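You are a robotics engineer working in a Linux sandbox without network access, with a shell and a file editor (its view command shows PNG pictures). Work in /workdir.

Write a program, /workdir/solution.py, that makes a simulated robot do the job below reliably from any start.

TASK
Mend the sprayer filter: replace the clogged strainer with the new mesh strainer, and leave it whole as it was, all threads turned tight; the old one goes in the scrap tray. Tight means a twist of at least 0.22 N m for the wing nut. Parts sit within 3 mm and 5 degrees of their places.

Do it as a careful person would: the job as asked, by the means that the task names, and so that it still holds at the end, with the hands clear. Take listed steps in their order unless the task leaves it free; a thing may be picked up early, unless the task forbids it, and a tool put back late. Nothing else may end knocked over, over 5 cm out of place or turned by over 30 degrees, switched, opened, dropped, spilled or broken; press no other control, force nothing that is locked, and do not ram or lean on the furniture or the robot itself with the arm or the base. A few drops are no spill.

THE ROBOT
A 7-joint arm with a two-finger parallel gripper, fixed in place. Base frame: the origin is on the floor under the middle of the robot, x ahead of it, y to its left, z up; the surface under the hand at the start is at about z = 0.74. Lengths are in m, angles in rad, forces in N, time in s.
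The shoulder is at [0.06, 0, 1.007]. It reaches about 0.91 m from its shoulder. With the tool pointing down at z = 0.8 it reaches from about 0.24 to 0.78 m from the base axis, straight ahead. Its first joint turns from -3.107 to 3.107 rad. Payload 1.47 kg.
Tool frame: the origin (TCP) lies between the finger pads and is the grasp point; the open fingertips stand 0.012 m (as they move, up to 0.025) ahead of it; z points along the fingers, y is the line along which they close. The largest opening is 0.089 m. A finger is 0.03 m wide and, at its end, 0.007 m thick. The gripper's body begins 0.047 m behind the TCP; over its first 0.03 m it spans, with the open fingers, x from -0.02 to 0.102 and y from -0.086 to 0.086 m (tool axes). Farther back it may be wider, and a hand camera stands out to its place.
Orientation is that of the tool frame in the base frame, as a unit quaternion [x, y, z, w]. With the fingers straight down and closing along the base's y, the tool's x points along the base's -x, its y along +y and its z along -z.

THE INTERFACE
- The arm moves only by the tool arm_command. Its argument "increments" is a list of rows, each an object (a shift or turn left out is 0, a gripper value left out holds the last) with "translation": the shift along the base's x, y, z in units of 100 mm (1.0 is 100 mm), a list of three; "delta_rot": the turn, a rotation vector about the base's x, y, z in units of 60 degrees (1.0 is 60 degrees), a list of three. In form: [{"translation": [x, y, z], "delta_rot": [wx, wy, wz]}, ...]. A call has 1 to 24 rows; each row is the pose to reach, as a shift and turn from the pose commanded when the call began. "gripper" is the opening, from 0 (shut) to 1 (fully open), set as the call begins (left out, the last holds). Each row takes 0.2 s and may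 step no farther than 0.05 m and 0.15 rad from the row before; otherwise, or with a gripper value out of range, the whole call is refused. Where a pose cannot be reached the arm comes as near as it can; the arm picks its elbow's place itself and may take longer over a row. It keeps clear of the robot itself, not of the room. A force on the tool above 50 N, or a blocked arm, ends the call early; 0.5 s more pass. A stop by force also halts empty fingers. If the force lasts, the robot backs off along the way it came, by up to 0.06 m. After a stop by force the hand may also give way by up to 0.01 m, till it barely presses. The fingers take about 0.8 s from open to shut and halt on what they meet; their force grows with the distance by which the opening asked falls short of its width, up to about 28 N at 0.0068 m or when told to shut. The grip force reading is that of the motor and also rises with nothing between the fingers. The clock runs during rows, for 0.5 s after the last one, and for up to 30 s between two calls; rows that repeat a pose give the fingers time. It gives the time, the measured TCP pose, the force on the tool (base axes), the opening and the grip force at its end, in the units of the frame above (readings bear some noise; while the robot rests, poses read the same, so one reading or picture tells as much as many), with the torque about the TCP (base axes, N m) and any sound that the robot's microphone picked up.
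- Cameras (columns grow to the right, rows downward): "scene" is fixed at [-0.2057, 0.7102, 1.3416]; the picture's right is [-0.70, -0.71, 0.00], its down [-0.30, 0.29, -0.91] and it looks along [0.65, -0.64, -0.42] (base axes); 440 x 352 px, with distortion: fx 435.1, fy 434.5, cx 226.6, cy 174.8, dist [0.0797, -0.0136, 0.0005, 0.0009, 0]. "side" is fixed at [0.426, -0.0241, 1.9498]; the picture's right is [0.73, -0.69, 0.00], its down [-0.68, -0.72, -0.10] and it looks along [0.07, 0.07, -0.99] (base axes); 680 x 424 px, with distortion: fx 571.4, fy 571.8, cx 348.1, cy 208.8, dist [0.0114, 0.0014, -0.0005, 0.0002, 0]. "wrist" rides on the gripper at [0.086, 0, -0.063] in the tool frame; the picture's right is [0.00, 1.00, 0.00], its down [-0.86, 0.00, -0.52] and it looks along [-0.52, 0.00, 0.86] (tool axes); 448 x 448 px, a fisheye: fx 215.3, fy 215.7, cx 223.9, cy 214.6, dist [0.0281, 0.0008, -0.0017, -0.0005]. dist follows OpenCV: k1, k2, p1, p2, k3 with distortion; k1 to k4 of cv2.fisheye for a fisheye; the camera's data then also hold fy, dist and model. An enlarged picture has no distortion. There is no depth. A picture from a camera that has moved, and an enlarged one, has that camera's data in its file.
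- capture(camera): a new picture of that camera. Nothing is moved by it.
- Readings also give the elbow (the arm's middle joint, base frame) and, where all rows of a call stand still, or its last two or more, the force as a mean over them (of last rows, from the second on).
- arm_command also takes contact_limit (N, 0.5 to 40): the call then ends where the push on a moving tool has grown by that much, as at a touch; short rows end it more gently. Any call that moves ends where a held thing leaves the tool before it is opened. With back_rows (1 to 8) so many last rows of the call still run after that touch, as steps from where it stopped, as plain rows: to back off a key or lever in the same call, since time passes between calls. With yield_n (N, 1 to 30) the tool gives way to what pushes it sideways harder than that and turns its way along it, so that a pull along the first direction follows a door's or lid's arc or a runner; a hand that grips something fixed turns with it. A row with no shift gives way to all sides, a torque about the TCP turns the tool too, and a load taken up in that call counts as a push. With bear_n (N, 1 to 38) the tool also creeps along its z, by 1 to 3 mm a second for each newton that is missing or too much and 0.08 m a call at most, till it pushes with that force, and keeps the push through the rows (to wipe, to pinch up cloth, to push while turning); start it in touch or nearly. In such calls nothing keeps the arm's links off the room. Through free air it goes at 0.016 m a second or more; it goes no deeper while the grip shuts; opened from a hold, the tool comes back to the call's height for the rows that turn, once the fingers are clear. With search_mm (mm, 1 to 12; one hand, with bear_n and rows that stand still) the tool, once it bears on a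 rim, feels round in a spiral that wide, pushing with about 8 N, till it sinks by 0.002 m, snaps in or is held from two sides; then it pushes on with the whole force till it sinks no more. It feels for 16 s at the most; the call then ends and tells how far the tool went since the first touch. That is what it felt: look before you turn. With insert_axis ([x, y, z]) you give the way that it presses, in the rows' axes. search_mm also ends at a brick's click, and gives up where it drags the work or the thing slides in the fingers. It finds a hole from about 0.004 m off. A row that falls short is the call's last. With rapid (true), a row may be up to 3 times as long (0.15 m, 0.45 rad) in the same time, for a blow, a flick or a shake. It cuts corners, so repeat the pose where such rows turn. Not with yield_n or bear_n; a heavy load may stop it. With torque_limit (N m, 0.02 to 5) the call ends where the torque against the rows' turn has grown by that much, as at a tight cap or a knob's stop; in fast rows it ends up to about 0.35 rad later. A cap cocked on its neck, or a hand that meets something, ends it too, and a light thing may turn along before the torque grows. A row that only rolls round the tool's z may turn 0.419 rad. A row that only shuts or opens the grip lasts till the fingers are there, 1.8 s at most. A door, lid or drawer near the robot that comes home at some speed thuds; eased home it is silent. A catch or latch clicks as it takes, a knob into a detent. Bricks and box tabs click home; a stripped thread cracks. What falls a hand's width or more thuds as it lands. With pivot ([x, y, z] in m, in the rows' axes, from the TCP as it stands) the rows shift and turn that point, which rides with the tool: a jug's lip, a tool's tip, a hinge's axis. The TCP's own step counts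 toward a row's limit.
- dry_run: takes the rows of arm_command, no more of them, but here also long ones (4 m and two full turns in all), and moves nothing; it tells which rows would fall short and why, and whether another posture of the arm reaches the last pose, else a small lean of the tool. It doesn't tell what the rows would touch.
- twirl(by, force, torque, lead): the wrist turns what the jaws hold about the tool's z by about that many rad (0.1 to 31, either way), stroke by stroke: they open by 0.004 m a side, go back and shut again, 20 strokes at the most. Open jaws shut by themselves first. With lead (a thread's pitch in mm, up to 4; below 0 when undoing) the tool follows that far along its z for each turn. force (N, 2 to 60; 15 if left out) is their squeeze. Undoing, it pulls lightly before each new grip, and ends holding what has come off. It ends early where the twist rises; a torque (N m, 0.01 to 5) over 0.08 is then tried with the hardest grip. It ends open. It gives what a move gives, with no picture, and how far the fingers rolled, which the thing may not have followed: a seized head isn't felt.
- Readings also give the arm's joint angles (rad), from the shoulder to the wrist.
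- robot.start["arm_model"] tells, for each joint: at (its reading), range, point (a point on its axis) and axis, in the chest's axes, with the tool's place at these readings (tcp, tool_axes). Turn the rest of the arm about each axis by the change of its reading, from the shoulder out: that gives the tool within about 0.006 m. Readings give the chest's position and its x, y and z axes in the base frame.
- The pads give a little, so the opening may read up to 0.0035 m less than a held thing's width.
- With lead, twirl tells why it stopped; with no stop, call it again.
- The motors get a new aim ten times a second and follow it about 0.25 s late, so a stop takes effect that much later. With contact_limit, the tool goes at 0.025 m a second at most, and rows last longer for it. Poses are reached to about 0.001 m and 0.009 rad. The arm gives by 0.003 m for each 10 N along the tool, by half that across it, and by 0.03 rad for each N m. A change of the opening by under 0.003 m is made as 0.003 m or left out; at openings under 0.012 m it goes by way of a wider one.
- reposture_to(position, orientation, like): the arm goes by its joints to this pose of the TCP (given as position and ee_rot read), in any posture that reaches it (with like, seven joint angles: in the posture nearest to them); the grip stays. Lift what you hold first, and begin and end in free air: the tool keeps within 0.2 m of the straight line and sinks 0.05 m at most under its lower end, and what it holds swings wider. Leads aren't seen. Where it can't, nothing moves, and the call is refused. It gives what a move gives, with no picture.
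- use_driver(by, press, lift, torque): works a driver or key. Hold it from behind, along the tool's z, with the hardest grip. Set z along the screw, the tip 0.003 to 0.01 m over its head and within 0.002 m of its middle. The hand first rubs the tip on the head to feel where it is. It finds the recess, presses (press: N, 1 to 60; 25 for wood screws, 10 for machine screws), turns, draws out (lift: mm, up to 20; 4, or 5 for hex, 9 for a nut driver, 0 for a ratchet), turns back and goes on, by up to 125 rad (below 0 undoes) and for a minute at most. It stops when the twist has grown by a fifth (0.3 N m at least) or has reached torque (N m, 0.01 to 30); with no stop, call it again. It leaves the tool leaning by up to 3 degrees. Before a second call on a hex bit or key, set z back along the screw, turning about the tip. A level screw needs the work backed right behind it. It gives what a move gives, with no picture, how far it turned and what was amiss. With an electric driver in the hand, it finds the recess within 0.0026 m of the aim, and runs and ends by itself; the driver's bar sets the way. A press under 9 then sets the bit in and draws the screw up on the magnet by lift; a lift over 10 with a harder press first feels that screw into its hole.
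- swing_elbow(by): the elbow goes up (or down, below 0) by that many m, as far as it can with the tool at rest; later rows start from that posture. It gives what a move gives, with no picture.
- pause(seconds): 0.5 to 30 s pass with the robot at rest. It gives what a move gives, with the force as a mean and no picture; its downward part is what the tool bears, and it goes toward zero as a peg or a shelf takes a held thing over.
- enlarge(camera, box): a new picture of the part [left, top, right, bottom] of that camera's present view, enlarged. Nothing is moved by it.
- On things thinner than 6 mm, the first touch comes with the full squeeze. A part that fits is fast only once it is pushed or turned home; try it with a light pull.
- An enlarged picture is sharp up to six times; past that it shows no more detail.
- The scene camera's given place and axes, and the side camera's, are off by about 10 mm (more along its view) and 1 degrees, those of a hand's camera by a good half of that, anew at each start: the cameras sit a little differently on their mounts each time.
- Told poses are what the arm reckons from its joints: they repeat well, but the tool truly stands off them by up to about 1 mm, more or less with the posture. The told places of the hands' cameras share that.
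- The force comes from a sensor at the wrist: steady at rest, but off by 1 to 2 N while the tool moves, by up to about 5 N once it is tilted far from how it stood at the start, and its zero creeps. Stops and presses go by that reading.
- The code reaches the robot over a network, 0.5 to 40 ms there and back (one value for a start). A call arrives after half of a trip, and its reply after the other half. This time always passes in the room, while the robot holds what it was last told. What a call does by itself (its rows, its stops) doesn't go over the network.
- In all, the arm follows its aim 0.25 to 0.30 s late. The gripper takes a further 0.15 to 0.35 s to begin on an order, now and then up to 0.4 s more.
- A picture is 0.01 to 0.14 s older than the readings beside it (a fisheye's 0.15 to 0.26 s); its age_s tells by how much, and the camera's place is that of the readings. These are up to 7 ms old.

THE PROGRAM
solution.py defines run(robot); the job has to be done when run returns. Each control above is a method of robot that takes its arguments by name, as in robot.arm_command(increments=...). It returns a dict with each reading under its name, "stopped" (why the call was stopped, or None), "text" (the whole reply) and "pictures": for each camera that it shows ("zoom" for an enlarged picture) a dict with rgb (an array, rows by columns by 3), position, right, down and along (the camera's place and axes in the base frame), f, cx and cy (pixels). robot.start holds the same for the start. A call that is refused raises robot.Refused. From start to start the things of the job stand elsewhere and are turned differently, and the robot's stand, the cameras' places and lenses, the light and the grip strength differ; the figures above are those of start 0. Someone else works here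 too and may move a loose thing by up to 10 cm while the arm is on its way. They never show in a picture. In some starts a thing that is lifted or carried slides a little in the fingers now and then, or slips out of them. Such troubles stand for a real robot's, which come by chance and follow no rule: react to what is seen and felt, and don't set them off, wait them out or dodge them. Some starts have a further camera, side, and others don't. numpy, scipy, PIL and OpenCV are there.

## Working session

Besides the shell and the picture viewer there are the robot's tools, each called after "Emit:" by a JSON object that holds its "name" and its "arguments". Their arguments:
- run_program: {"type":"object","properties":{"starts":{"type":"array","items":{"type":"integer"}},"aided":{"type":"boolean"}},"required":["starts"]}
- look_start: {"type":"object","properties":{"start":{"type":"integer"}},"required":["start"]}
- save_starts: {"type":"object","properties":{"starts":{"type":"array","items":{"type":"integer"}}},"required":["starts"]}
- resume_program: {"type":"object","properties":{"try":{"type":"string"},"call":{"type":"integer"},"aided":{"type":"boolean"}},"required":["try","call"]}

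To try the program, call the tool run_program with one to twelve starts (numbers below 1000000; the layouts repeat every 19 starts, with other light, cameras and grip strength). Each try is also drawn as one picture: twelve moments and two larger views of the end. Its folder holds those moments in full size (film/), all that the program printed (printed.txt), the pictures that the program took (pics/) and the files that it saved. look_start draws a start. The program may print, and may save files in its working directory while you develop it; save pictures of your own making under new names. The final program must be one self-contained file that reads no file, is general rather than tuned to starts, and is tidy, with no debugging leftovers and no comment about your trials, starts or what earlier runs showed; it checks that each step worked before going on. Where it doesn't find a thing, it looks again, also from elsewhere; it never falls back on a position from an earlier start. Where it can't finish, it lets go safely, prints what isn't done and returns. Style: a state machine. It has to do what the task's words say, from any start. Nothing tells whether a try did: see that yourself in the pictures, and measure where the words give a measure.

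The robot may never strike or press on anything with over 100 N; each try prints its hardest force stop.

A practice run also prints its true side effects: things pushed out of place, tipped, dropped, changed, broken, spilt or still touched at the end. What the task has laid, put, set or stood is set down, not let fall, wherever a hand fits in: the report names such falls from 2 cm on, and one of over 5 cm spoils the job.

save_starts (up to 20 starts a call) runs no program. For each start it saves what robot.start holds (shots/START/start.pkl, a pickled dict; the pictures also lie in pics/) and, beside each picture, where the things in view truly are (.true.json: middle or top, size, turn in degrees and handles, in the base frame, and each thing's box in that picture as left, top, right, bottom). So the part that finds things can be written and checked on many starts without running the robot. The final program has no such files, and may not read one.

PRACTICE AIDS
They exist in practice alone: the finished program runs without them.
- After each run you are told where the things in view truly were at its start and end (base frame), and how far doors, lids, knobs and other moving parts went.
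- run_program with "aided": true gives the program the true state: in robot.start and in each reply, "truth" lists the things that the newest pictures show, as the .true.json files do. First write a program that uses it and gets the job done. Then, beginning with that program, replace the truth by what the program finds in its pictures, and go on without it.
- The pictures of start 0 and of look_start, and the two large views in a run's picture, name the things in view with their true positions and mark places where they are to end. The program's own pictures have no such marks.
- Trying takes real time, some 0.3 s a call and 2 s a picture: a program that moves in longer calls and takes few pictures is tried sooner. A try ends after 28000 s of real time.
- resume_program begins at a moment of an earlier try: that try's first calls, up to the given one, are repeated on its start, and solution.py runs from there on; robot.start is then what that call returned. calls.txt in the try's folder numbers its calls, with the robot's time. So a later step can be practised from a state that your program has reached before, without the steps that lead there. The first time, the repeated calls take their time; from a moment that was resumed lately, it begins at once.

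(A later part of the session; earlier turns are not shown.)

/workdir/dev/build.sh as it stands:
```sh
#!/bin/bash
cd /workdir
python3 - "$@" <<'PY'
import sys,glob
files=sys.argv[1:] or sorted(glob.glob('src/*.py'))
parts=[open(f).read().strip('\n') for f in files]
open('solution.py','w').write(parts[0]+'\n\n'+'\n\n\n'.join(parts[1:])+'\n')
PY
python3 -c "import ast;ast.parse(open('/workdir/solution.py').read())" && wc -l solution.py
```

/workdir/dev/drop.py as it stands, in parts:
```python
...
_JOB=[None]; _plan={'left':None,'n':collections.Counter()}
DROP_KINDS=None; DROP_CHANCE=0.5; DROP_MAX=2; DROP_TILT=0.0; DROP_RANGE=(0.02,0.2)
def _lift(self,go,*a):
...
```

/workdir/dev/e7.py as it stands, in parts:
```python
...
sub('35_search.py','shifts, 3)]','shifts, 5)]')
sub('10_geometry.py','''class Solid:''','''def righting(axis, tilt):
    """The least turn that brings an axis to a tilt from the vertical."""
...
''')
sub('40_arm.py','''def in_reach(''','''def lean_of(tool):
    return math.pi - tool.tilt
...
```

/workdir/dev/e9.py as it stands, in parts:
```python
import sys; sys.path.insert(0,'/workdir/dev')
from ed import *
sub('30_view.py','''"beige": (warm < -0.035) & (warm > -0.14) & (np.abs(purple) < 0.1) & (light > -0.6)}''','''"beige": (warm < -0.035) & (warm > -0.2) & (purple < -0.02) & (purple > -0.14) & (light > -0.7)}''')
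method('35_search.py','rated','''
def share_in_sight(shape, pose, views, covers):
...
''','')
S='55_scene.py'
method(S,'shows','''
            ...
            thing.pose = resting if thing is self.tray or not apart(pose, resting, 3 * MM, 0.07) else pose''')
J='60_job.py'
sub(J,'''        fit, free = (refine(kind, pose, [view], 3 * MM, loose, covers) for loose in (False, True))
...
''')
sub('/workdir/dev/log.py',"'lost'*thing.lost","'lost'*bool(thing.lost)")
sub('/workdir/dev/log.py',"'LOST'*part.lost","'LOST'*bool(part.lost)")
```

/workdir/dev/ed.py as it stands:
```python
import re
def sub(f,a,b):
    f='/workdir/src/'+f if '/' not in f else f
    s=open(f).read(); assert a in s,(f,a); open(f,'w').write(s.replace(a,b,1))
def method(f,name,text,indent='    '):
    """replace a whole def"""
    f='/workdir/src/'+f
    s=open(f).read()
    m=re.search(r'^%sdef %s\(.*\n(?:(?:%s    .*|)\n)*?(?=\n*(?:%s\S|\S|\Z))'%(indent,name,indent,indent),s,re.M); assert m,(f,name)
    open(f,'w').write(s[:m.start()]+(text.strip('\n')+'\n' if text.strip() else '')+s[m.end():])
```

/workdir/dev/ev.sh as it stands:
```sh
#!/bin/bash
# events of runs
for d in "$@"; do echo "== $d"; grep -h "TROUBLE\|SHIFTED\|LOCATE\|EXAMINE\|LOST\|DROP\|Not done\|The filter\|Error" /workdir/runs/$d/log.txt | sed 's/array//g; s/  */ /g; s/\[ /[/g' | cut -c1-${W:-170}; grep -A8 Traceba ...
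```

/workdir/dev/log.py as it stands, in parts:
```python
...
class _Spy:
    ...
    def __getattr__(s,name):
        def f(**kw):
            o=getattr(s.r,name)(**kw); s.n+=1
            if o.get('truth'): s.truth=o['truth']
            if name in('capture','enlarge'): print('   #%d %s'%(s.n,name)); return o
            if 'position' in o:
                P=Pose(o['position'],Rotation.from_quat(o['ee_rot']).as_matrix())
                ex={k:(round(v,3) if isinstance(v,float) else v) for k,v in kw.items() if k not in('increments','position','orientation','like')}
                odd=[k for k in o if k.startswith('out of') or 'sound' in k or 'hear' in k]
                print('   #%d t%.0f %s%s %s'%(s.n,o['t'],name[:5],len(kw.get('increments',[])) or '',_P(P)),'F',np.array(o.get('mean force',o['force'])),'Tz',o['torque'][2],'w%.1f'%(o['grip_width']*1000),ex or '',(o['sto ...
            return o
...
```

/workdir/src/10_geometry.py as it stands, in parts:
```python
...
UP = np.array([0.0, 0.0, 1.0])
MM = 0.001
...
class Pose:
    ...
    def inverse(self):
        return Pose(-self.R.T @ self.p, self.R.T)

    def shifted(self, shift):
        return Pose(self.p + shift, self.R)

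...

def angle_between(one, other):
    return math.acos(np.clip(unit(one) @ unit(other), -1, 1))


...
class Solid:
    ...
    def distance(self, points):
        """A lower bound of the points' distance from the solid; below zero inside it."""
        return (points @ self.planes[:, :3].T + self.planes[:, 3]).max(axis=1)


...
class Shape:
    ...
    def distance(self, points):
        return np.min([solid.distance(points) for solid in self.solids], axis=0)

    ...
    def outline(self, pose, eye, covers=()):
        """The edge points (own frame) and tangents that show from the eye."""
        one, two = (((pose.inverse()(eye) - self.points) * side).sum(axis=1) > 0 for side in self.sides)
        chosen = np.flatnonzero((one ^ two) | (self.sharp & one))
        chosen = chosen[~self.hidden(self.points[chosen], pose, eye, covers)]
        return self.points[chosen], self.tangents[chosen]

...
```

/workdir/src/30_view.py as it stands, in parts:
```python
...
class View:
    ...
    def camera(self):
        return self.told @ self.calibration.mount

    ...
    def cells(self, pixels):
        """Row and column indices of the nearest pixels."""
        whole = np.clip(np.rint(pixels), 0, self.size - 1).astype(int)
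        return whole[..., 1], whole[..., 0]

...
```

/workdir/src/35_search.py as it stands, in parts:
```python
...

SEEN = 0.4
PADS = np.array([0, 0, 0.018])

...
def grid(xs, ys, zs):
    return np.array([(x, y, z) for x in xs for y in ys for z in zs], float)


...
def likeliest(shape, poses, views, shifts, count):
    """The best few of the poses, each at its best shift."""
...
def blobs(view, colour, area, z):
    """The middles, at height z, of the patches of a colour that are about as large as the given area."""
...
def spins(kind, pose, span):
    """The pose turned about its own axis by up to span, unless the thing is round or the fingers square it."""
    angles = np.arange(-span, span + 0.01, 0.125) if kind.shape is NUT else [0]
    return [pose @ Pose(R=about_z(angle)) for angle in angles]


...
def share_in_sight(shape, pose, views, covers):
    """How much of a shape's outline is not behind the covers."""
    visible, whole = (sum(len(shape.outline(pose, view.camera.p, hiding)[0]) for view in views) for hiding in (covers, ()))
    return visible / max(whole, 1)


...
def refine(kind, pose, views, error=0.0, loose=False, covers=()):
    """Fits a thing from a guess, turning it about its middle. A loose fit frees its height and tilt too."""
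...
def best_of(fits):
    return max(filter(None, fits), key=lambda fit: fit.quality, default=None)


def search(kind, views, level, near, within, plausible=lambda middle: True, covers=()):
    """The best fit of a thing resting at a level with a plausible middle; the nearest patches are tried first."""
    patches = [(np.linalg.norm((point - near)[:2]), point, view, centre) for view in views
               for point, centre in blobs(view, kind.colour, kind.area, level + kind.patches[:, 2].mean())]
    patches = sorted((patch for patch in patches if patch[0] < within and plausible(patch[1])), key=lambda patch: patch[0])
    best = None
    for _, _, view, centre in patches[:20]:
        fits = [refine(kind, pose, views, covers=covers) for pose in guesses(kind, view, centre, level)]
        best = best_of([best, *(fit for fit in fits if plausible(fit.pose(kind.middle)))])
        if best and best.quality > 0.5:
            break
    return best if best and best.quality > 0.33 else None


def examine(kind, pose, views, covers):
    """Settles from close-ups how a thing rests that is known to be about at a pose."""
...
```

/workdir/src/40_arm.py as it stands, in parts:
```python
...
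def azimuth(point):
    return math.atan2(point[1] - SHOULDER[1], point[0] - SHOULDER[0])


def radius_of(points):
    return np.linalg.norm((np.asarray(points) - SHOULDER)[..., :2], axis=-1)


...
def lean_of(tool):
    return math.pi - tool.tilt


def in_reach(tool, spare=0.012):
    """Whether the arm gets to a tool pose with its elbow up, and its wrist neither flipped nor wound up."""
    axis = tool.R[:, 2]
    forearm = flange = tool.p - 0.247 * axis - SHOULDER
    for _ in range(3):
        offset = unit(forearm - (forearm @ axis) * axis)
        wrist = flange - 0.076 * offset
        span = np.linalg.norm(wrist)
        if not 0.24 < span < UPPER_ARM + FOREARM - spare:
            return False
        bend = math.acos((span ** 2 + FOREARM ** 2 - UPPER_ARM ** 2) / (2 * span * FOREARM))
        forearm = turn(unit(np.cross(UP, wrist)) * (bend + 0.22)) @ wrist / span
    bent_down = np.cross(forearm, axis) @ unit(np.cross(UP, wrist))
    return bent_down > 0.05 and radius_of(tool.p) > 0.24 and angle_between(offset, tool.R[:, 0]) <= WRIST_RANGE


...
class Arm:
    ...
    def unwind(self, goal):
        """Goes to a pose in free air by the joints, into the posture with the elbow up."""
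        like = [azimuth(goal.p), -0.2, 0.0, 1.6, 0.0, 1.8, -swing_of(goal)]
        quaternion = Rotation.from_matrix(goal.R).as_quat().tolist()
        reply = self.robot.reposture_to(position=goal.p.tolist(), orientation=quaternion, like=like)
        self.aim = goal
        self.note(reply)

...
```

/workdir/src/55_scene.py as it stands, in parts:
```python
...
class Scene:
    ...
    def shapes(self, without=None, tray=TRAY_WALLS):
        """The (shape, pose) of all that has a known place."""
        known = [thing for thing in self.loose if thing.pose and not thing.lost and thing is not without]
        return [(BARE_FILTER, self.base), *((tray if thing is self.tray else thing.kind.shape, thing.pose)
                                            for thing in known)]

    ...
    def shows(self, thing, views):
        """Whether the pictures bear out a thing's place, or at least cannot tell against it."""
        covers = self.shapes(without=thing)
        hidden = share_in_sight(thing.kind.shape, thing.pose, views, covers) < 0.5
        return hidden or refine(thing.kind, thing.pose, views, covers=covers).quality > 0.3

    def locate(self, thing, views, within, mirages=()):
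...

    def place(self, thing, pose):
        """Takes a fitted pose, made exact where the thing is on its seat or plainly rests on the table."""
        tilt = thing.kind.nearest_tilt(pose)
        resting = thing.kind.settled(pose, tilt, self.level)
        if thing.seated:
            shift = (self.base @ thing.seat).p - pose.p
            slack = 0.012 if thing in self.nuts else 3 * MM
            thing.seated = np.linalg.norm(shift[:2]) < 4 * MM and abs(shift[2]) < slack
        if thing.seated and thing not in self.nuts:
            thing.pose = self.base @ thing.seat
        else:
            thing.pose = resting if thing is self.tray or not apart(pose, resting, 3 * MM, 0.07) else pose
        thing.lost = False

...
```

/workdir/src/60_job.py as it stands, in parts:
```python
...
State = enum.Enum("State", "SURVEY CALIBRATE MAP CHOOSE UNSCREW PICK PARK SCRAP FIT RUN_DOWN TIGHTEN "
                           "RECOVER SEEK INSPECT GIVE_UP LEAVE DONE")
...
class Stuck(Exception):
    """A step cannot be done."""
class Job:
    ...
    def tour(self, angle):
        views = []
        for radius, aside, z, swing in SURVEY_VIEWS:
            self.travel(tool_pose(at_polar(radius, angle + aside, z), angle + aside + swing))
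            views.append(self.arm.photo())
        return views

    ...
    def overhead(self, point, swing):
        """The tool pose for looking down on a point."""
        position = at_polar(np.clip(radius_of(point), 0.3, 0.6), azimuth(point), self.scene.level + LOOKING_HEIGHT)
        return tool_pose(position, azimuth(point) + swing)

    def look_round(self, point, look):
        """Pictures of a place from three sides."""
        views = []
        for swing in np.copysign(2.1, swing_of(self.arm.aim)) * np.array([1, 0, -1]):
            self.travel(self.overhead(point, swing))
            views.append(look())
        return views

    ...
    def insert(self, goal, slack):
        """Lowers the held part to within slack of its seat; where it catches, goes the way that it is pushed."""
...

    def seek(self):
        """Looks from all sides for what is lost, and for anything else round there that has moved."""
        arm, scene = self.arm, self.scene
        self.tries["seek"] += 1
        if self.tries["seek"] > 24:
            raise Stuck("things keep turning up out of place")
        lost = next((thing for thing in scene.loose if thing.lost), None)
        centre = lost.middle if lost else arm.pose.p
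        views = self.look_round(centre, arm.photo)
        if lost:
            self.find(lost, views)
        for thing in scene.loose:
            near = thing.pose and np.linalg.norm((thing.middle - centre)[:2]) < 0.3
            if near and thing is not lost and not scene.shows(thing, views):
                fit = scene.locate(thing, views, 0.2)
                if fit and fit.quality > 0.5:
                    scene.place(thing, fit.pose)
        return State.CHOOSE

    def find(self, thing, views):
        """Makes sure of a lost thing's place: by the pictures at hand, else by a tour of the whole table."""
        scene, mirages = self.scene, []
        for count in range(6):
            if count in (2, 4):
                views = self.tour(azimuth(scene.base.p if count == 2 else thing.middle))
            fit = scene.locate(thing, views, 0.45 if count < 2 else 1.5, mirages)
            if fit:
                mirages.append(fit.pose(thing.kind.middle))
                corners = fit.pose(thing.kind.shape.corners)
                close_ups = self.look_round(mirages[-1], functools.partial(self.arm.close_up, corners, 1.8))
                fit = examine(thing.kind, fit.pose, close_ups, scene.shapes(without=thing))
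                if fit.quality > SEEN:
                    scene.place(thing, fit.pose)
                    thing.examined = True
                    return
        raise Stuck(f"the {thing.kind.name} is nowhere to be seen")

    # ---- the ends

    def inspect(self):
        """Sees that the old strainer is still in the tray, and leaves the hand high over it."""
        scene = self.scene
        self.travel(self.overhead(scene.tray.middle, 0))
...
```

```bash
cd /workdir && cat > /tmp/p2.py <<'EOF'
import sys; sys.path.insert(0,'/workdir/dev')
from ed import *
sub('40_arm.py','if not 0.24 < span <','if not 0.16 < span <')
sub('40_arm.py','radius_of(tool.p) > 0.24 and','radius_of(tool.p) > 0.22 and')
method('55_scene.py','locate','''
    def seats_for(self, kind):
        return [self.base @ part.seat for part in (*self.stack, self.old, self.new) if part.kind is kind]

    def vacant(self, thing, point):
        """Whether a point lies over the table, in nothing else and away from the thing's twin."""
        twins = [other.middle for other in self.loose
                 if other.kind is thing.kind and other is not thing and other.pose and not other.lost]
        outside = all(shape.distance(pose.inverse()([point]))[0] > 0 for shape, pose in self.shapes(without=thing))
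        return outside and self.bench.top[self.bench.cells(point)] and far_from(point, twins)

    def locate(self, thing, views, within, mirages=()):
        pass
''')
s=open('/workdir/src/55_scene.py').read()
a=s.index('    def seats_for'); b=s.index('    def place(self')
s=s[:a]+'''    def free_seats(self, thing):
        """The seats for a thing's kind on which no other is known to be."""
        parts = [part for part in (*self.stack, self.old, self.new) if part.kind is thing.kind]
        twins = [part.pose.p for part in parts if part is not thing and part.pose and not part.lost]
        return [seat for seat in (self.base @ part.seat for part in parts) if far_from(seat.p, twins, 0.02)]

    def vacant(self, thing, point):
        """Whether a point is over the table and neither in nor at anything else."""
        others = self.shapes(without=thing)
        twins = [pose(thing.kind.middle) for shape, pose in others if shape is thing.kind.shape]
        outside = all(shape.distance(pose.inverse()([point]))[0] > 0 for shape, pose in others)
        return outside and far_from(point, twins) and self.bench.top[self.bench.cells(point)]

    def possible(self, thing, pose):
        """Whether a thing can be at a pose: in a vacant place, or on its way onto a seat."""
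        offsets = [pose.p - seat.p for seat in self.free_seats(thing) if pose.tilt < 0.3]
        seating = any(np.linalg.norm(offset[:2]) < 8 * MM and offset[2] > -5 * MM for offset in offsets)
        return seating or self.vacant(thing, pose(thing.kind.middle))

    def locate(self, thing, views, within, mirages=()):
        """The best fit of a thing near its last place: on the table, on something, or on its way onto its seat."""
        kind, covers = thing.kind, self.shapes(without=thing)

        def plausible(point):
            return far_from(point, mirages) and self.vacant(thing, point)

        fits = [search(kind, views, self.level, thing.middle, within, plausible, covers)]
        for seat in self.free_seats(thing):
            steps = np.array([-3, 0, 3]) * MM
            shifts = grid(steps, steps, np.arange(0, thing.mouth - thing.seat.p[2] + 0.012, 3 * MM))
            for pose in likeliest(kind.shape, spins(kind, seat, 1.6), views, shifts, 2):
                fit = refine(kind, pose, views, loose=True, covers=covers)
                if fit.quality > FAINT and self.possible(thing, fit.pose) and far_from(fit.pose(kind.middle), mirages):
                    fits.append(fit)
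        for level in self.level + np.array([0.042, 0.16]):
            if not any(fit and fit.quality > SURE for fit in fits):
                fits.append(search(kind, views, level, thing.middle, within, plausible, covers))
        return best_of(fits)

'''+s[b:]
s=s.replace("covers=covers).quality > 0.3\n","covers=covers).quality > FAINT\n")
open('/workdir/src/55_scene.py','w').write(s)
sub('10_geometry.py','def angle_between(','''def far_from(point, others, distance=0.015):
    return all(np.linalg.norm(point - other) > distance for other in others)


def angle_between(''')
sub('35_search.py','SEEN = 0.4\n','FAINT, SEEN, SURE = 0.33, 0.4, 0.5\n')
sub('35_search.py','best.quality > 0.5:','best.quality > SURE:')
sub('35_search.py','best.quality > 0.33 else','best.quality > FAINT else')
sub('35_search.py','''    patches = [(np.linalg.norm((point - near)[:2]), point, view, centre) for view in views
               for point, centre in blobs(view, kind.colour, kind.area, level + kind.patches[:, 2].mean())]
    patches = sorted((patch for patch in patches if patch[0] < within and plausible(patch[1])), key=lambda patch: patch[0])
    best = None
    for _, _, view, centre in patches[:20]:
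''','''    patches = [(np.linalg.norm((point - near)[:2]), view, centre) for view in views
               for point, centre in blobs(view, kind.colour, kind.area, level + kind.patches[:, 2].mean())
               if np.linalg.norm((point - near)[:2]) < within and plausible(point)]
    best = None
    for _, view, centre in sorted(patches, key=lambda patch: patch[0])[:20]:
''')
sub('35_search.py','''    visible, whole = (sum(len(shape.outline(pose, view.camera.p, hiding)[0]) for view in views) for hiding in (covers, ()))
''','''    visible, whole = (sum(len(shape.outline(pose, view.camera.p, hiding)[0]) for view in views)
                      for hiding in (covers, ()))
''')
method('60_job.py','seek','''
    def seek(self):
        """Looks from all sides for what is lost, and for anything else round there that has moved."""
        arm, scene = self.arm, self.scene
        self.tries["seek"] += 1
        if self.tries["seek"] > 24:
            raise Stuck("things keep turning up out of place")
        lost = next((thing for thing in scene.loose if thing.lost), None)
        centre = lost.middle if lost else arm.pose.p
        if arm.flipped:
            arm.unwind(self.overhead(arm.pose.p, 0).shifted(0.07 * UP))
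        views = self.look_round(centre, arm.photo)
        if lost:
            self.find(lost, views)
        for thing in scene.loose:
            near = thing.pose and np.linalg.norm((thing.middle - centre)[:2]) < 0.3
            if near and thing is not lost and not thing.lost and not scene.shows(thing, views):
                fit = scene.locate(thing, views, 0.2)
                if fit and fit.quality > SURE:
                    scene.place(thing, fit.pose)
                elif thing.seated:
                    thing.lost = not self.confirm(thing, thing.pose)
        return State.CHOOSE
''')
method('60_job.py','find','''
    def find(self, thing, views):
        """Makes sure of a lost thing's place: by the pictures at hand, else by a tour of the whole table."""
        scene, mirages = self.scene, []
        for count in range(8):
            if count in (3, 6):
                views = self.tour(azimuth(scene.base.p if count == 3 else thing.middle))
            fit = scene.locate(thing, views, 0.45 if count < 3 else 1.5, mirages)
            if fit and self.confirm(thing, fit.pose):
                return
            mirages += [fit.pose(thing.kind.middle)] if fit else []
        raise Stuck(f"the {thing.kind.name} is nowhere to be seen")

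    def confirm(self, thing, pose):
        """Takes close-ups of a place; if the thing is there, notes how it rests."""
        kind, scene = thing.kind, self.scene
        close_up = functools.partial(self.arm.close_up, pose(kind.shape.corners), 1.8)
        fit = examine(kind, pose, self.look_round(pose(kind.middle), close_up), scene.shapes(without=thing))
        thing.examined = fit.quality > 0.47 and scene.possible(thing, fit.pose)
        if thing.examined:
            scene.place(thing, fit.pose)
        return thing.examined
''')
s=open('/workdir/src/60_job.py').read()
s=s.replace("\n\n\n    def ","\n\n    def ")
open('/workdir/src/60_job.py','w').write(s)
EOF
python3 /tmp/p2.py; sed -n '/def find/,/def inspect/p' src/60_job.py | head -20
```

```text
    def find(self, thing, views):
        """Makes sure of a lost thing's place: by the pictures at hand, else by a tour of the whole table."""
        scene, mirages = self.scene, []
        for count in range(8):
            if count in (3, 6):
                views = self.tour(azimuth(scene.base.p if count == 3 else thing.middle))
            fit = scene.locate(thing, views, 0.45 if count < 3 else 1.5, mirages)
            if fit and self.confirm(thing, fit.pose):
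                return
            mirages += [fit.pose(thing.kind.middle)] if fit else []
        raise Stuck(f"the {thing.kind.name} is nowhere to be seen")

    def confirm(self, thing, pose):
        """Takes close-ups of a place; if the thing is there, notes how it rests."""
        kind, scene = thing.kind, self.scene
        close_up = functools.partial(self.arm.close_up, pose(kind.shape.corners), 1.8)
        fit = examine(kind, pose, self.look_round(pose(kind.middle), close_up), scene.shapes(without=thing))
        thing.examined = fit.quality > 0.47 and scene.possible(thing, fit.pose)
        if thing.examined:
            scene.place(thing, fit.pose)
```

```bash
cd /workdir && cat > /tmp/p3.py <<'EOF'
import sys; sys.path.insert(0,'/workdir/dev')
from ed import *
method('60_job.py','find','''
    def find(self, thing, views):
        """Makes sure of a lost thing's place: by the pictures at hand, else by tours of the whole table."""
        scene = self.scene
        for within, point in ((0.45, None), (1.5, scene.base.p), (1.5, thing.middle)):
            views, mirages = views if point is None else self.tour(azimuth(point)), []
            while len(mirages) < 3 and (fit := scene.locate(thing, views, within, mirages)):
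                if self.confirm(thing, fit.pose):
                    return
                mirages.append(fit.pose(thing.kind.middle))
        raise Stuck(f"the {thing.kind.name} is nowhere to be seen")
''')
sub('55_scene.py','''        others = self.shapes(without=thing)
        twins = [pose(thing''','''        others = [] if thing is self.tray else self.shapes(without=thing)
        twins = [pose(thing''')
sub('/workdir/dev/log.py',"""'Tz',o['torque'][2],""","""'Tz',o['torque'][2],np.array(o['joint angles'])[2:] if lean_of(P)>0.3 else '',""")
EOF
python3 /tmp/p3.py; python3 --version; dev/build.sh src/*.py dev/log.py
```

```text
Python 3.13.15
1986 solution.py
```

Emit:
{"name": "run_program", "arguments": {"starts": [15,16,17,18,23,100,101,102,103,104,105,106]}}

```text
start 15: the program ran to its end; ended at 919 s after 586 calls; force stops 0; side effects: none; picture: runs/026_start15/film.png
truly, at the start (base frame, m): mesh strainer middle [0.441, -0.128, 0.778], turned 132.0 degrees; filter housing middle [0.52, 0.12, 0.84], turned -90.0 degrees; clamp bar middle [0.52, 0.12, 0.9], turned -90.0 degrees; wing nut middle [0.52, 0.168, 0.919], turned -90.0 degrees; wing nut middle [0.52, 0.072, 0.919], turned -90.0 degrees; scrap tray top [0.521, 0.44, 0.744], turned -91.0 degrees
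truly, at the end (base frame, m): mesh strainer middle [0.52, 0.12, 0.832], turned -48.0 degrees; filter housing middle [0.52, 0.12, 0.84], turned -91.0 degrees; clamp bar middle [0.52, 0.119, 0.9], turned -90.0 degrees; wing nut middle [0.52, 0.168, 0.919], turned -91.0 degrees; wing nut middle [0.52, 0.072, 0.919], turned -95.0 degrees; clogged strainer middle [0.521, 0.439, 0.782], turned -140.0 degrees; scrap tray top [0.521, 0.44, 0.744], turned -91.0 degrees; scrap tray middle [0.521, 0.44, 0.76], turned -91.0 degrees
The filter is mended.

start 16: the program ran to its end; ended at 991 s after 605 calls; force stops 0; side effects: none; picture: runs/026_start16/film.png
truly, at the start (base frame, m): mesh strainer middle [0.573, 0.311, 0.778], turned 68.0 degrees; filter housing middle [0.318, 0.559, 0.84], turned -45.0 degrees; clamp bar middle [0.318, 0.559, 0.9], turned -45.0 degrees; wing nut middle [0.284, 0.593, 0.919], turned -45.0 degrees; wing nut middle [0.352, 0.525, 0.919], turned -45.0 degrees; scrap tray top [0.092, 0.766, 0.744], turned -56.0 degrees
truly, at the end (base frame, m): mesh strainer middle [0.318, 0.56, 0.832], turned 90.0 degrees; filter housing middle [0.318, 0.558, 0.84], turned -45.0 degrees; clamp bar middle [0.318, 0.559, 0.9], turned 135.0 degrees; wing nut middle [0.284, 0.593, 0.919], turned -51.0 degrees; wing nut middle [0.352, 0.525, 0.919], turned 133.0 degrees; clogged strainer middle [0.103, 0.707, 0.782], turned -90.0 degrees; scrap tray top [0.092, 0.766, 0.744], turned -56.0 degrees; scrap tray middle [0.092, 0.766, 0.76], turned -56.0 degrees
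The filter is mended.

start 17: the program ran to its end; ended at 915 s after 581 calls; force stops 0; side effects: none; picture: runs/026_start17/film.png
truly, at the start (base frame, m): mesh strainer middle [0.55, -0.117, 0.778], turned -140.0 degrees; filter housing middle [0.47, 0.02, 0.84], turned -90.0 degrees; clamp bar middle [0.47, 0.02, 0.9], turned -90.0 degrees; wing nut middle [0.47, 0.068, 0.919], turned -90.0 degrees; wing nut middle [0.47, -0.028, 0.919], turned -90.0 degrees; scrap tray top [0.565, 0.264, 0.744], turned -74.0 degrees
truly, at the end (base frame, m): mesh strainer middle [0.47, 0.02, 0.832], turned -163.0 degrees; filter housing middle [0.47, 0.019, 0.84], turned -90.0 degrees; clamp bar middle [0.47, 0.019, 0.9], turned -90.0 degrees; wing nut middle [0.47, 0.068, 0.919], turned -89.0 degrees; wing nut middle [0.47, -0.028, 0.919], turned 84.0 degrees; clogged strainer middle [0.566, 0.264, 0.782], turned -142.0 degrees; scrap tray top [0.565, 0.264, 0.744], turned -74.0 degrees; scrap tray middle [0.565, 0.264, 0.76], turned -74.0 degrees
The filter is mended.

start 18: the program ran to its end; ended at 969 s after 604 calls; force stops 0; side effects: none; picture: runs/026_start18/film.png
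truly, at the start (base frame, m): mesh strainer middle [0.562, -0.143, 0.778], turned 8.0 degrees; filter housing middle [0.52, 0.02, 0.84], turned -90.0 degrees; clamp bar middle [0.52, 0.02, 0.9], turned -90.0 degrees; wing nut middle [0.52, 0.068, 0.919], turned -90.0 degrees; wing nut middle [0.52, -0.028, 0.919], turned -90.0 degrees; scrap tray top [0.507, 0.348, 0.744], turned -105.0 degrees; peg block middle [0.51, -0.25, 0.758], turned -82.0 degrees
truly, at the end (base frame, m): mesh strainer middle [0.519, 0.02, 0.832], turned -15.0 degrees; filter housing middle [0.519, 0.02, 0.84], turned -90.0 degrees; clamp bar middle [0.52, 0.02, 0.9], turned -89.0 degrees; wing nut middle [0.52, 0.068, 0.918], turned 147.0 degrees; wing nut middle [0.52, -0.028, 0.919], turned 137.0 degrees; clogged strainer middle [0.507, 0.348, 0.782], turned -149.0 degrees; scrap tray top [0.507, 0.348, 0.744], turned -105.0 degrees; scrap tray middle [0.507, 0.348, 0.76], turned -105.0 degrees
The filter is mended.

start 23: the program ran to its end; ended at 1004 s after 608 calls; force stops 0; side effects: none; picture: runs/026_start23/film.png
truly, at the start (base frame, m): mesh strainer middle [0.443, -0.03, 0.754], turned 2.0 degrees; filter housing middle [0.47, 0.12, 0.84], turned -90.0 degrees; clamp bar middle [0.47, 0.12, 0.9], turned -90.0 degrees; wing nut middle [0.47, 0.168, 0.919], turned -90.0 degrees; wing nut middle [0.47, 0.072, 0.919], turned -90.0 degrees; scrap tray top [0.508, 0.409, 0.744], turned -73.0 degrees
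truly, at the end (base frame, m): mesh strainer middle [0.47, 0.119, 0.832], turned 15.0 degrees; filter housing middle [0.47, 0.119, 0.84], turned -90.0 degrees; clamp bar middle [0.47, 0.12, 0.9], turned -90.0 degrees; wing nut middle [0.47, 0.168, 0.919], turned -92.0 degrees; wing nut middle [0.47, 0.072, 0.919], turned -97.0 degrees; clogged strainer middle [0.509, 0.407, 0.782], turned -149.0 degrees; scrap tray top [0.508, 0.409, 0.744], turned -73.0 degrees; scrap tray middle [0.508, 0.409, 0.76], turned -73.0 degrees
The filter is mended.

start 100: the program ran to its end; ended at 931 s after 573 calls; force stops 0; side effects: none; picture: runs/026_start100/film.png
truly, at the start (base frame, m): mesh strainer middle [0.432, -0.174, 0.778], turned 53.0 degrees; filter housing middle [0.52, 0.02, 0.84], turned -90.0 degrees; clamp bar middle [0.52, 0.02, 0.9], turned -90.0 degrees; wing nut middle [0.52, 0.068, 0.919], turned -90.0 degrees; wing nut middle [0.52, -0.028, 0.919], turned -90.0 degrees; scrap tray top [0.407, 0.269, 0.744], turned -117.0 degrees
truly, at the end (base frame, m): mesh strainer middle [0.52, 0.019, 0.832], turned -37.0 degrees; filter housing middle [0.519, 0.02, 0.84], turned -90.0 degrees; clamp bar middle [0.52, 0.02, 0.9], turned -90.0 degrees; wing nut middle [0.52, 0.068, 0.919], turned -88.0 degrees; wing nut middle [0.52, -0.028, 0.919], turned 82.0 degrees; clogged strainer middle [0.407, 0.268, 0.782], turned -151.0 degrees; scrap tray top [0.407, 0.269, 0.744], turned -117.0 degrees; scrap tray middle [0.407, 0.269, 0.76], turned -117.0 degrees
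The filter is mended.

start 101: the program ran to its end; ended at 1097 s after 664 calls; force stops 0; side effects: none; picture: runs/026_start101/film.png
truly, at the start (base frame, m): mesh strainer middle [0.285, 0.45, 0.778], turned 75.0 degrees; filter housing middle [0.389, 0.488, 0.84], turned -45.0 degrees; clamp bar middle [0.389, 0.488, 0.9], turned -45.0 degrees; wing nut middle [0.355, 0.522, 0.919], turned -45.0 degrees; wing nut middle [0.423, 0.454, 0.919], turned -45.0 degrees; scrap tray top [0.152, 0.698, 0.744], turned -65.0 degrees
truly, at the end (base frame, m): mesh strainer middle [0.388, 0.489, 0.832], turned 30.0 degrees; filter housing middle [0.389, 0.488, 0.84], turned 167.0 degrees; clamp bar middle [0.389, 0.487, 0.9], turned -45.0 degrees; wing nut middle [0.355, 0.522, 0.919], turned -46.0 degrees; wing nut middle [0.423, 0.454, 0.919], turned -52.0 degrees; clogged strainer middle [0.153, 0.698, 0.782], turned -90.0 degrees; scrap tray top [0.152, 0.698, 0.744], turned -65.0 degrees; scrap tray middle [0.152, 0.698, 0.76], turned -65.0 degrees
The filter is mended.

start 102: the program ran to its end; ended at 985 s after 620 calls; force stops 0; side effects: none; picture: runs/026_start102/film.png
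truly, at the start (base frame, m): mesh strainer middle [0.587, -0.263, 0.778], turned 5.0 degrees; filter housing middle [0.52, 0.07, 0.84], turned -90.0 degrees; clamp bar middle [0.52, 0.07, 0.9], turned -90.0 degrees; wing nut middle [0.52, 0.118, 0.919], turned -90.0 degrees; wing nut middle [0.52, 0.022, 0.919], turned -90.0 degrees; scrap tray top [0.589, 0.343, 0.744], turned -85.0 degrees; peg block middle [0.51, -0.2, 0.758], turned -82.0 degrees
truly, at the end (base frame, m): mesh strainer middle [0.52, 0.069, 0.832], turned -174.0 degrees; filter housing middle [0.52, 0.069, 0.84], turned -93.0 degrees; clamp bar middle [0.519, 0.069, 0.9], turned -90.0 degrees; wing nut middle [0.52, 0.118, 0.919], turned -149.0 degrees; wing nut middle [0.52, 0.022, 0.919], turned 146.0 degrees; clogged strainer middle [0.589, 0.343, 0.782], turned -141.0 degrees; scrap tray top [0.589, 0.343, 0.744], turned -85.0 degrees; scrap tray middle [0.589, 0.343, 0.76], turned -85.0 degrees
The filter is mended.

start 103: the program ran to its end; ended at 960 s after 603 calls; force stops 0; side effects: none; picture: runs/026_start103/film.png
truly, at the start (base frame, m): mesh strainer middle [0.459, -0.068, 0.778], turned 145.0 degrees; filter housing middle [0.52, 0.07, 0.84], turned -90.0 degrees; clamp bar middle [0.52, 0.07, 0.9], turned -90.0 degrees; wing nut middle [0.52, 0.118, 0.919], turned -90.0 degrees; wing nut middle [0.52, 0.022, 0.919], turned -90.0 degrees; scrap tray top [0.628, 0.371, 0.744], turned -107.0 degrees
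truly, at the end (base frame, m): mesh strainer middle [0.52, 0.07, 0.832], turned 55.0 degrees; filter housing middle [0.52, 0.071, 0.84], turned -90.0 degrees; clamp bar middle [0.52, 0.07, 0.9], turned -90.0 degrees; wing nut middle [0.52, 0.118, 0.919], turned 94.0 degrees; wing nut middle [0.52, 0.022, 0.919], turned -94.0 degrees; clogged strainer middle [0.626, 0.371, 0.782], turned -151.0 degrees; scrap tray top [0.628, 0.371, 0.744], turned -107.0 degrees; scrap tray middle [0.628, 0.371, 0.76], turned -107.0 degrees
The filter is mended.

start 104: the program ran to its end; ended at 917 s after 571 calls; force stops 0; side effects: none; picture: runs/026_start104/film.png
truly, at the start (base frame, m): mesh strainer middle [0.653, 0.039, 0.778], turned -179.0 degrees; filter housing middle [0.57, 0.07, 0.84], turned -90.0 degrees; clamp bar middle [0.57, 0.07, 0.9], turned -90.0 degrees; wing nut middle [0.57, 0.118, 0.919], turned -90.0 degrees; wing nut middle [0.57, 0.022, 0.919], turned -90.0 degrees; scrap tray top [0.483, 0.307, 0.744], turned -67.0 degrees; scrap tray middle [0.483, 0.307, 0.76], turned -67.0 degrees
truly, at the end (base frame, m): mesh strainer middle [0.569, 0.07, 0.832], turned 92.0 degrees; filter housing middle [0.57, 0.07, 0.84], turned -90.0 degrees; clamp bar middle [0.57, 0.07, 0.9], turned -90.0 degrees; wing nut middle [0.57, 0.118, 0.919], turned -88.0 degrees; wing nut middle [0.57, 0.022, 0.919], turned -99.0 degrees; clogged strainer middle [0.483, 0.306, 0.782], turned -150.0 degrees; scrap tray top [0.483, 0.307, 0.744], turned -67.0 degrees; scrap tray middle [0.483, 0.307, 0.76], turned -67.0 degrees
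The filter is mended.

start 105: the program ran to its end; ended at 1027 s after 613 calls; force stops 0; side effects: none; picture: runs/026_start105/film.png
truly, at the start (base frame, m): mesh strainer middle [0.589, 0.367, 0.778], turned 90.0 degrees; filter housing middle [0.46, 0.488, 0.84], turned -45.0 degrees; clamp bar middle [0.46, 0.488, 0.9], turned -45.0 degrees; wing nut middle [0.426, 0.522, 0.919], turned -45.0 degrees; wing nut middle [0.494, 0.454, 0.919], turned -45.0 degrees; scrap tray top [0.261, 0.6, 0.744], turned -67.0 degrees
truly, at the end (base frame, m): mesh strainer middle [0.46, 0.488, 0.832], turned 45.0 degrees; filter housing middle [0.459, 0.488, 0.84], turned -45.0 degrees; clamp bar middle [0.46, 0.487, 0.9], turned -45.0 degrees; wing nut middle [0.426, 0.522, 0.919], turned -46.0 degrees; wing nut middle [0.494, 0.454, 0.919], turned 129.0 degrees; clogged strainer middle [0.26, 0.598, 0.782], turned -120.0 degrees; scrap tray top [0.261, 0.6, 0.744], turned -67.0 degrees; scrap tray middle [0.261, 0.6, 0.76], turned -67.0 degrees
The filter is mended.

start 106: the program ran to its end; ended at 935 s after 593 calls; force stops 0; side effects: none; picture: runs/026_start106/film.png
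truly, at the start (base frame, m): mesh strainer middle [0.481, 0.007, 0.778], turned 179.0 degrees; filter housing middle [0.47, 0.17, 0.84], turned -90.0 degrees; clamp bar middle [0.47, 0.17, 0.9], turned -90.0 degrees; wing nut middle [0.47, 0.218, 0.919], turned -90.0 degrees; wing nut middle [0.47, 0.122, 0.919], turned -90.0 degrees; scrap tray top [0.433, 0.499, 0.744], turned -114.0 degrees; peg block middle [0.46, -0.1, 0.758], turned -82.0 degrees
truly, at the end (base frame, m): mesh strainer middle [0.469, 0.17, 0.832], turned 81.0 degrees; filter housing middle [0.47, 0.17, 0.84], turned -90.0 degrees; clamp bar middle [0.471, 0.17, 0.9], turned -90.0 degrees; wing nut middle [0.47, 0.218, 0.919], turned -104.0 degrees; wing nut middle [0.47, 0.122, 0.919], turned -88.0 degrees; clogged strainer middle [0.433, 0.5, 0.782], turned -127.0 degrees; scrap tray top [0.433, 0.499, 0.744], turned -114.0 degrees; scrap tray middle [0.433, 0.499, 0.76], turned -114.0 degrees
The filter is mended.
```

```bash
cd /workdir && W=150 dev/ev.sh 026_start{15,16,17,18,23,100,101,102,103,104,105,106} | grep -v "The filter"; for s in 15 16 17 18 23 100 101 102 103 104 105 106; do echo -n "$s: "; awk '/STATE TIGHTEN/{f=1} f&&/Tz/{for(i=1;i<=NF;i++) if($i=="Tz"){ if($(i+1)>0.2) m=$(i+1); else if(m){printf "%s ",m; m=0}}} END{print ""}' runs/026_start$s/log.txt; done; grep -h "t1[2-5][0-9]\.[0-9]) F" runs/026_start23/log.txt | cut -c1-130 | head -20
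```

```text
== 026_start15
 SHIFTED housing #229
 SHIFTED housing #233
== 026_start16
 TROUBLE PARK Slipped clamp bar #204
 LOCATE clamp bar lost (231.0 504.3 739.6 y121.8 t0.0) mid [231. 504.3 745.6] q 0.86 sup 0.86 TRUE [] 1s
 EXAMINE clamp bar (231.2 504.1 739.7 y121.9 t0.5) mid [231.3 504.1 745.7] q 0.92 sup 0.92 TRUE [] 2s
== 026_start17
== 026_start18
== 026_start23
== 026_start100
== 026_start101
 TROUBLE PARK Slipped housing #221
 LOCATE housing lost (550.2 544.1 765.4 y25.6 t90.0) mid [573.5 495.4 765.4] q 0.71 sup 0.71 TRUE [] 1s
 EXAMINE housing (595.0 448.8 766.4 y-154.5 t90.2) mid [571.8 497.5 766.2] q 0.66 sup 0.66 TRUE [] 1s
 SIGHT housing loose (296.4 357.4 765.2 y-149.9 t90.0) d(tool) [0.2 3.9 -0.3] q 0.31 0.22 LOST
 TROUBLE PICK Surprise housing #374
 LOCATE housing lost (258.2 456.5 765.1 y18.9 t90.0) mid [275.7 405.4 765.1] q 0.55 sup 0.55 TRUE [] 0s
 EXAMINE housing (293.8 356.0 765.5 y-149.8 t89.9) mid [266.6 402.7 765.6] q 0.54 sup 0.54 TRUE [] 0s
== 026_start102
== 026_start103
== 026_start104
== 026_start105
 SIGHT stopper loose (394.7 367.6 740.1 y119.7 t0.0) d(tool) [0.3 0.4 0. ] q 0.01 0.01 LOST
 TROUBLE PICK Surprise stopper #307
 LOCATE stopper lost (320.2 354.0 746.7 y-172.5 t51.0) mid [318.9 363.6 754.5] q 0.70 sup 0.70 TRUE [] 1s
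 EXAMINE stopper (317.9 363.1 740.2 y-0.0 t0.6) mid [318.1 363.1 752.7] q 0.72 sup 0.72 TRUE [] 1s
 LOCATE clogged strainer (361.3 864.3 914.2 y-84.4 t90.0) mid [323.5 860.5 914.2] q 0.49 sup 0.49 TRUE [] 5s
== 026_start106
15: 0.4 0.42 0.44 
16: 0.42 0.42 0.43 
17: 0.22 0.4 0.43 0.4 
18: 0.4 0.41 0.48 
23: 0.5 0.21 0.5 0.48 
100: 0.42 0.39 0.22 0.52 
101: 0.22 0.25 0.41 0.42 0.54 
102: 0.4 0.37 0.43 
103: 0.39 0.43 0.42 
104: 0.41 0.4 0.45 
105: 0.4 0.45 0.5 
106: 0.45 0.22 0.43 0.43 
   #285 t489 arm_c12 (292.8 410.3 893.6 y-30.3 t130.3) F [-0.5  0.3 -1.2] Tz 0.03 [ 0.6  2.  -1.   1.5  2.4] w46.0 {'gripper': 0.5
   #286 t493 arm_c3 (293.0 410.2 804.8 y-30.3 t130.3) F [-0.6 -0.3 -0.8] Tz 0.09 [ 0.5  2.  -1.1  1.4  2.6] w46.0 {'contact_limit'
   #287 t494 pause (293.0 410.2 804.8 y-30.3 t130.3) F [-0.6 -0.4 -0.8] Tz 0.11 [ 0.5  2.  -1.1  1.4  2.6] w46.0 {'seconds': 0.5} 
   #289 t495 arm_c1 (294.0 409.8 805.1 y-30.3 t130.3) F [-0.8 -0.1 -0.8] Tz 0.08 [ 0.5  2.  -1.1  1.4  2.6] w46.0   
   #290 t498 arm_c14 (329.7 389.5 770.3 y-30.3 t130.3) F [-0.5  0.1 -0.8] Tz 0.05 [ 0.5  2.  -1.2  1.3  2.6] w46.0 {'contact_limit
   #291 t500 arm_c1 (329.9 389.3 770.1 y-30.3 t130.3) F [-0.4  0.1 -0.8] Tz 0.05 [ 0.5  2.  -1.2  1.3  2.6] w26.7 {'gripper': 0.0}
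   #292 t501 arm_c3 (329.9 388.4 789.5 y-30.3 t130.3) F [-1.   0.4 -0.9] Tz 0.04 [ 0.5  2.  -1.1  1.3  2.6] w26.7   
   #293 t502 pause (329.8 388.5 790.4 y-30.3 t130.3) F [-0.7  0.2 -0.8] Tz 0.05 [ 0.5  2.  -1.1  1.3  2.6] w26.7 {'seconds': 0.5} 
   #296 t514 arm_c16 (342.8 391.5 849.7 y120.1 t140.0) F [-0.9 -0.4 -1.1] Tz 0.13 [ 0.7  1.7 -0.9  1.6 -0.5] w26.7 {'contact_limit
   #297 t515 pause (342.8 391.5 849.8 y120.2 t140.0) F [-1.  -0.3 -1.1] Tz 0.12 [ 0.7  1.7 -0.9  1.6 -0.5] w26.7 {'seconds': 0.5} 
   #299 t517 arm_c8 (342.6 391.1 810.3 y120.1 t140.0) F [-1.  -0.3 -1.3] Tz 0.12 [ 0.7  1.7 -0.9  1.5 -0.4] w26.7 {'contact_limit'
   #300 t519 arm_c15 (343.0 390.9 803.5 y120.1 t140.0) F [-0.9  0.  -0.5] Tz 0.11 [ 0.7  1.7 -0.9  1.5 -0.4] w26.7 {'contact_limit
   #301 t520 arm_c1 (342.9 390.9 803.5 y120.1 t140.0) F [-1.1 -0.  -0.7] Tz 0.12 [ 0.7  1.7 -0.9  1.5 -0.4] w40.5 {'gripper': 0.45
   #302 t522 arm_c5 (325.5 421.1 844.7 y120.0 t140.0) F [-1.3  0.2 -1. ] Tz 0.11 [ 0.7  1.6 -0.9  1.6 -0.4] w40.5   
```

View /workdir/runs/026_start16/film.png

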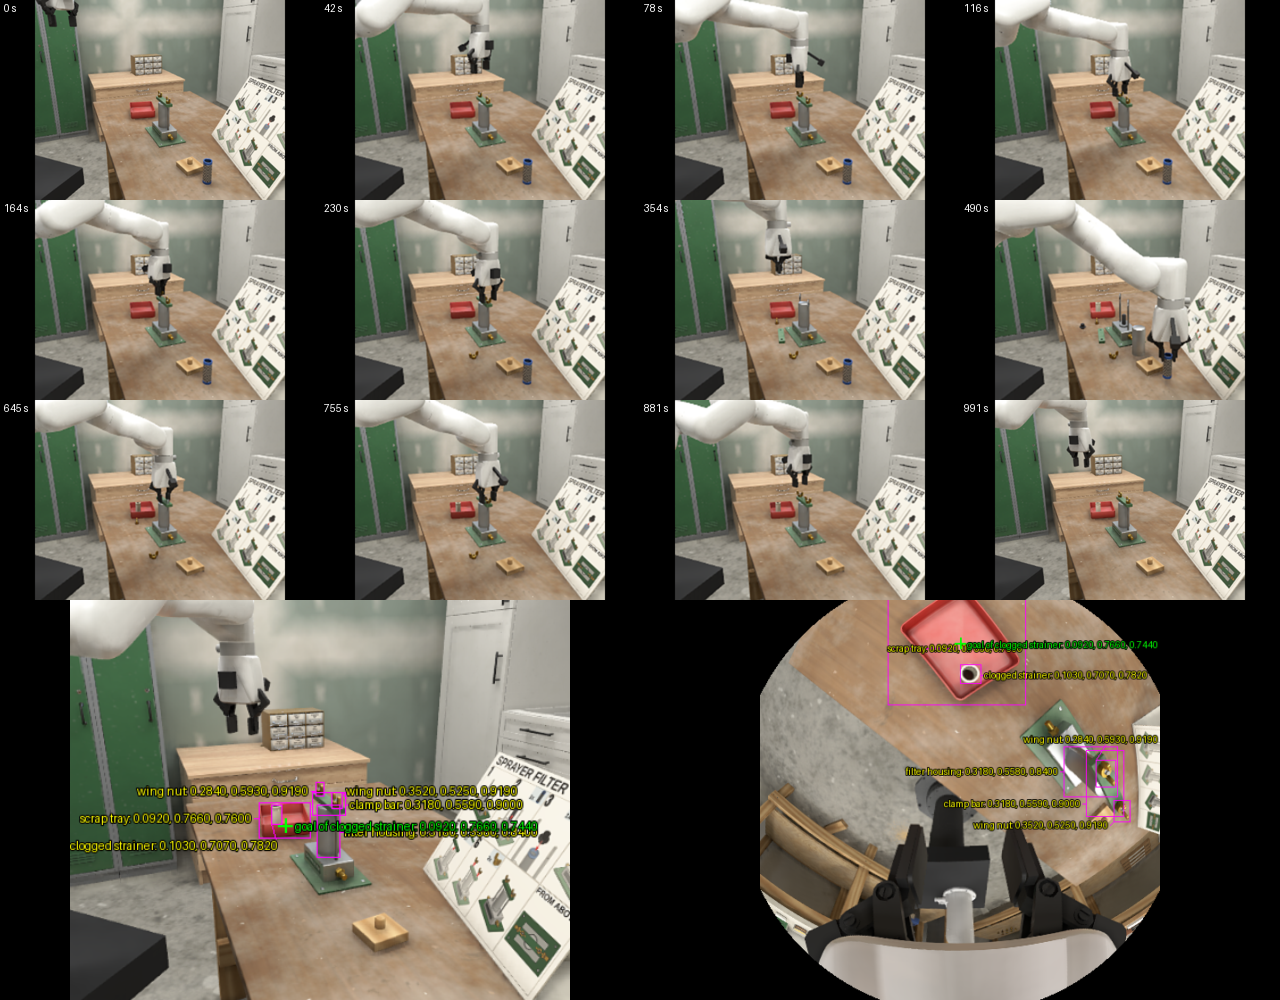

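```bash
cd /workdir && rm -rf dev/src_026 && cp -r src dev/src_026 && cat > /tmp/p4.py <<'EOF'
import sys; sys.path.insert(0,'/workdir/dev')
from ed import *
sub('60_job.py','''                if fit and fit.quality > SURE:
                    scene.place(thing, fit.pose)
                elif thing.seated:
''','''                if not (fit and self.confirm(thing, fit.pose)) and thing.seated:
''')
sub('/workdir/dev/drop.py','DROP_CHANCE=0.5; DROP_MAX=2; DROP_TILT=0.0; DROP_RANGE=(0.02,0.2)','DROP_CHANCE=0.4; DROP_MAX=1; DROP_TILT=0.0; DROP_RANGE=(0.02,0.25)')
EOF
python3 /tmp/p4.py; dev/build.sh src/*.py dev/log.py dev/drop.py
```

```text
2013 solution.py
```

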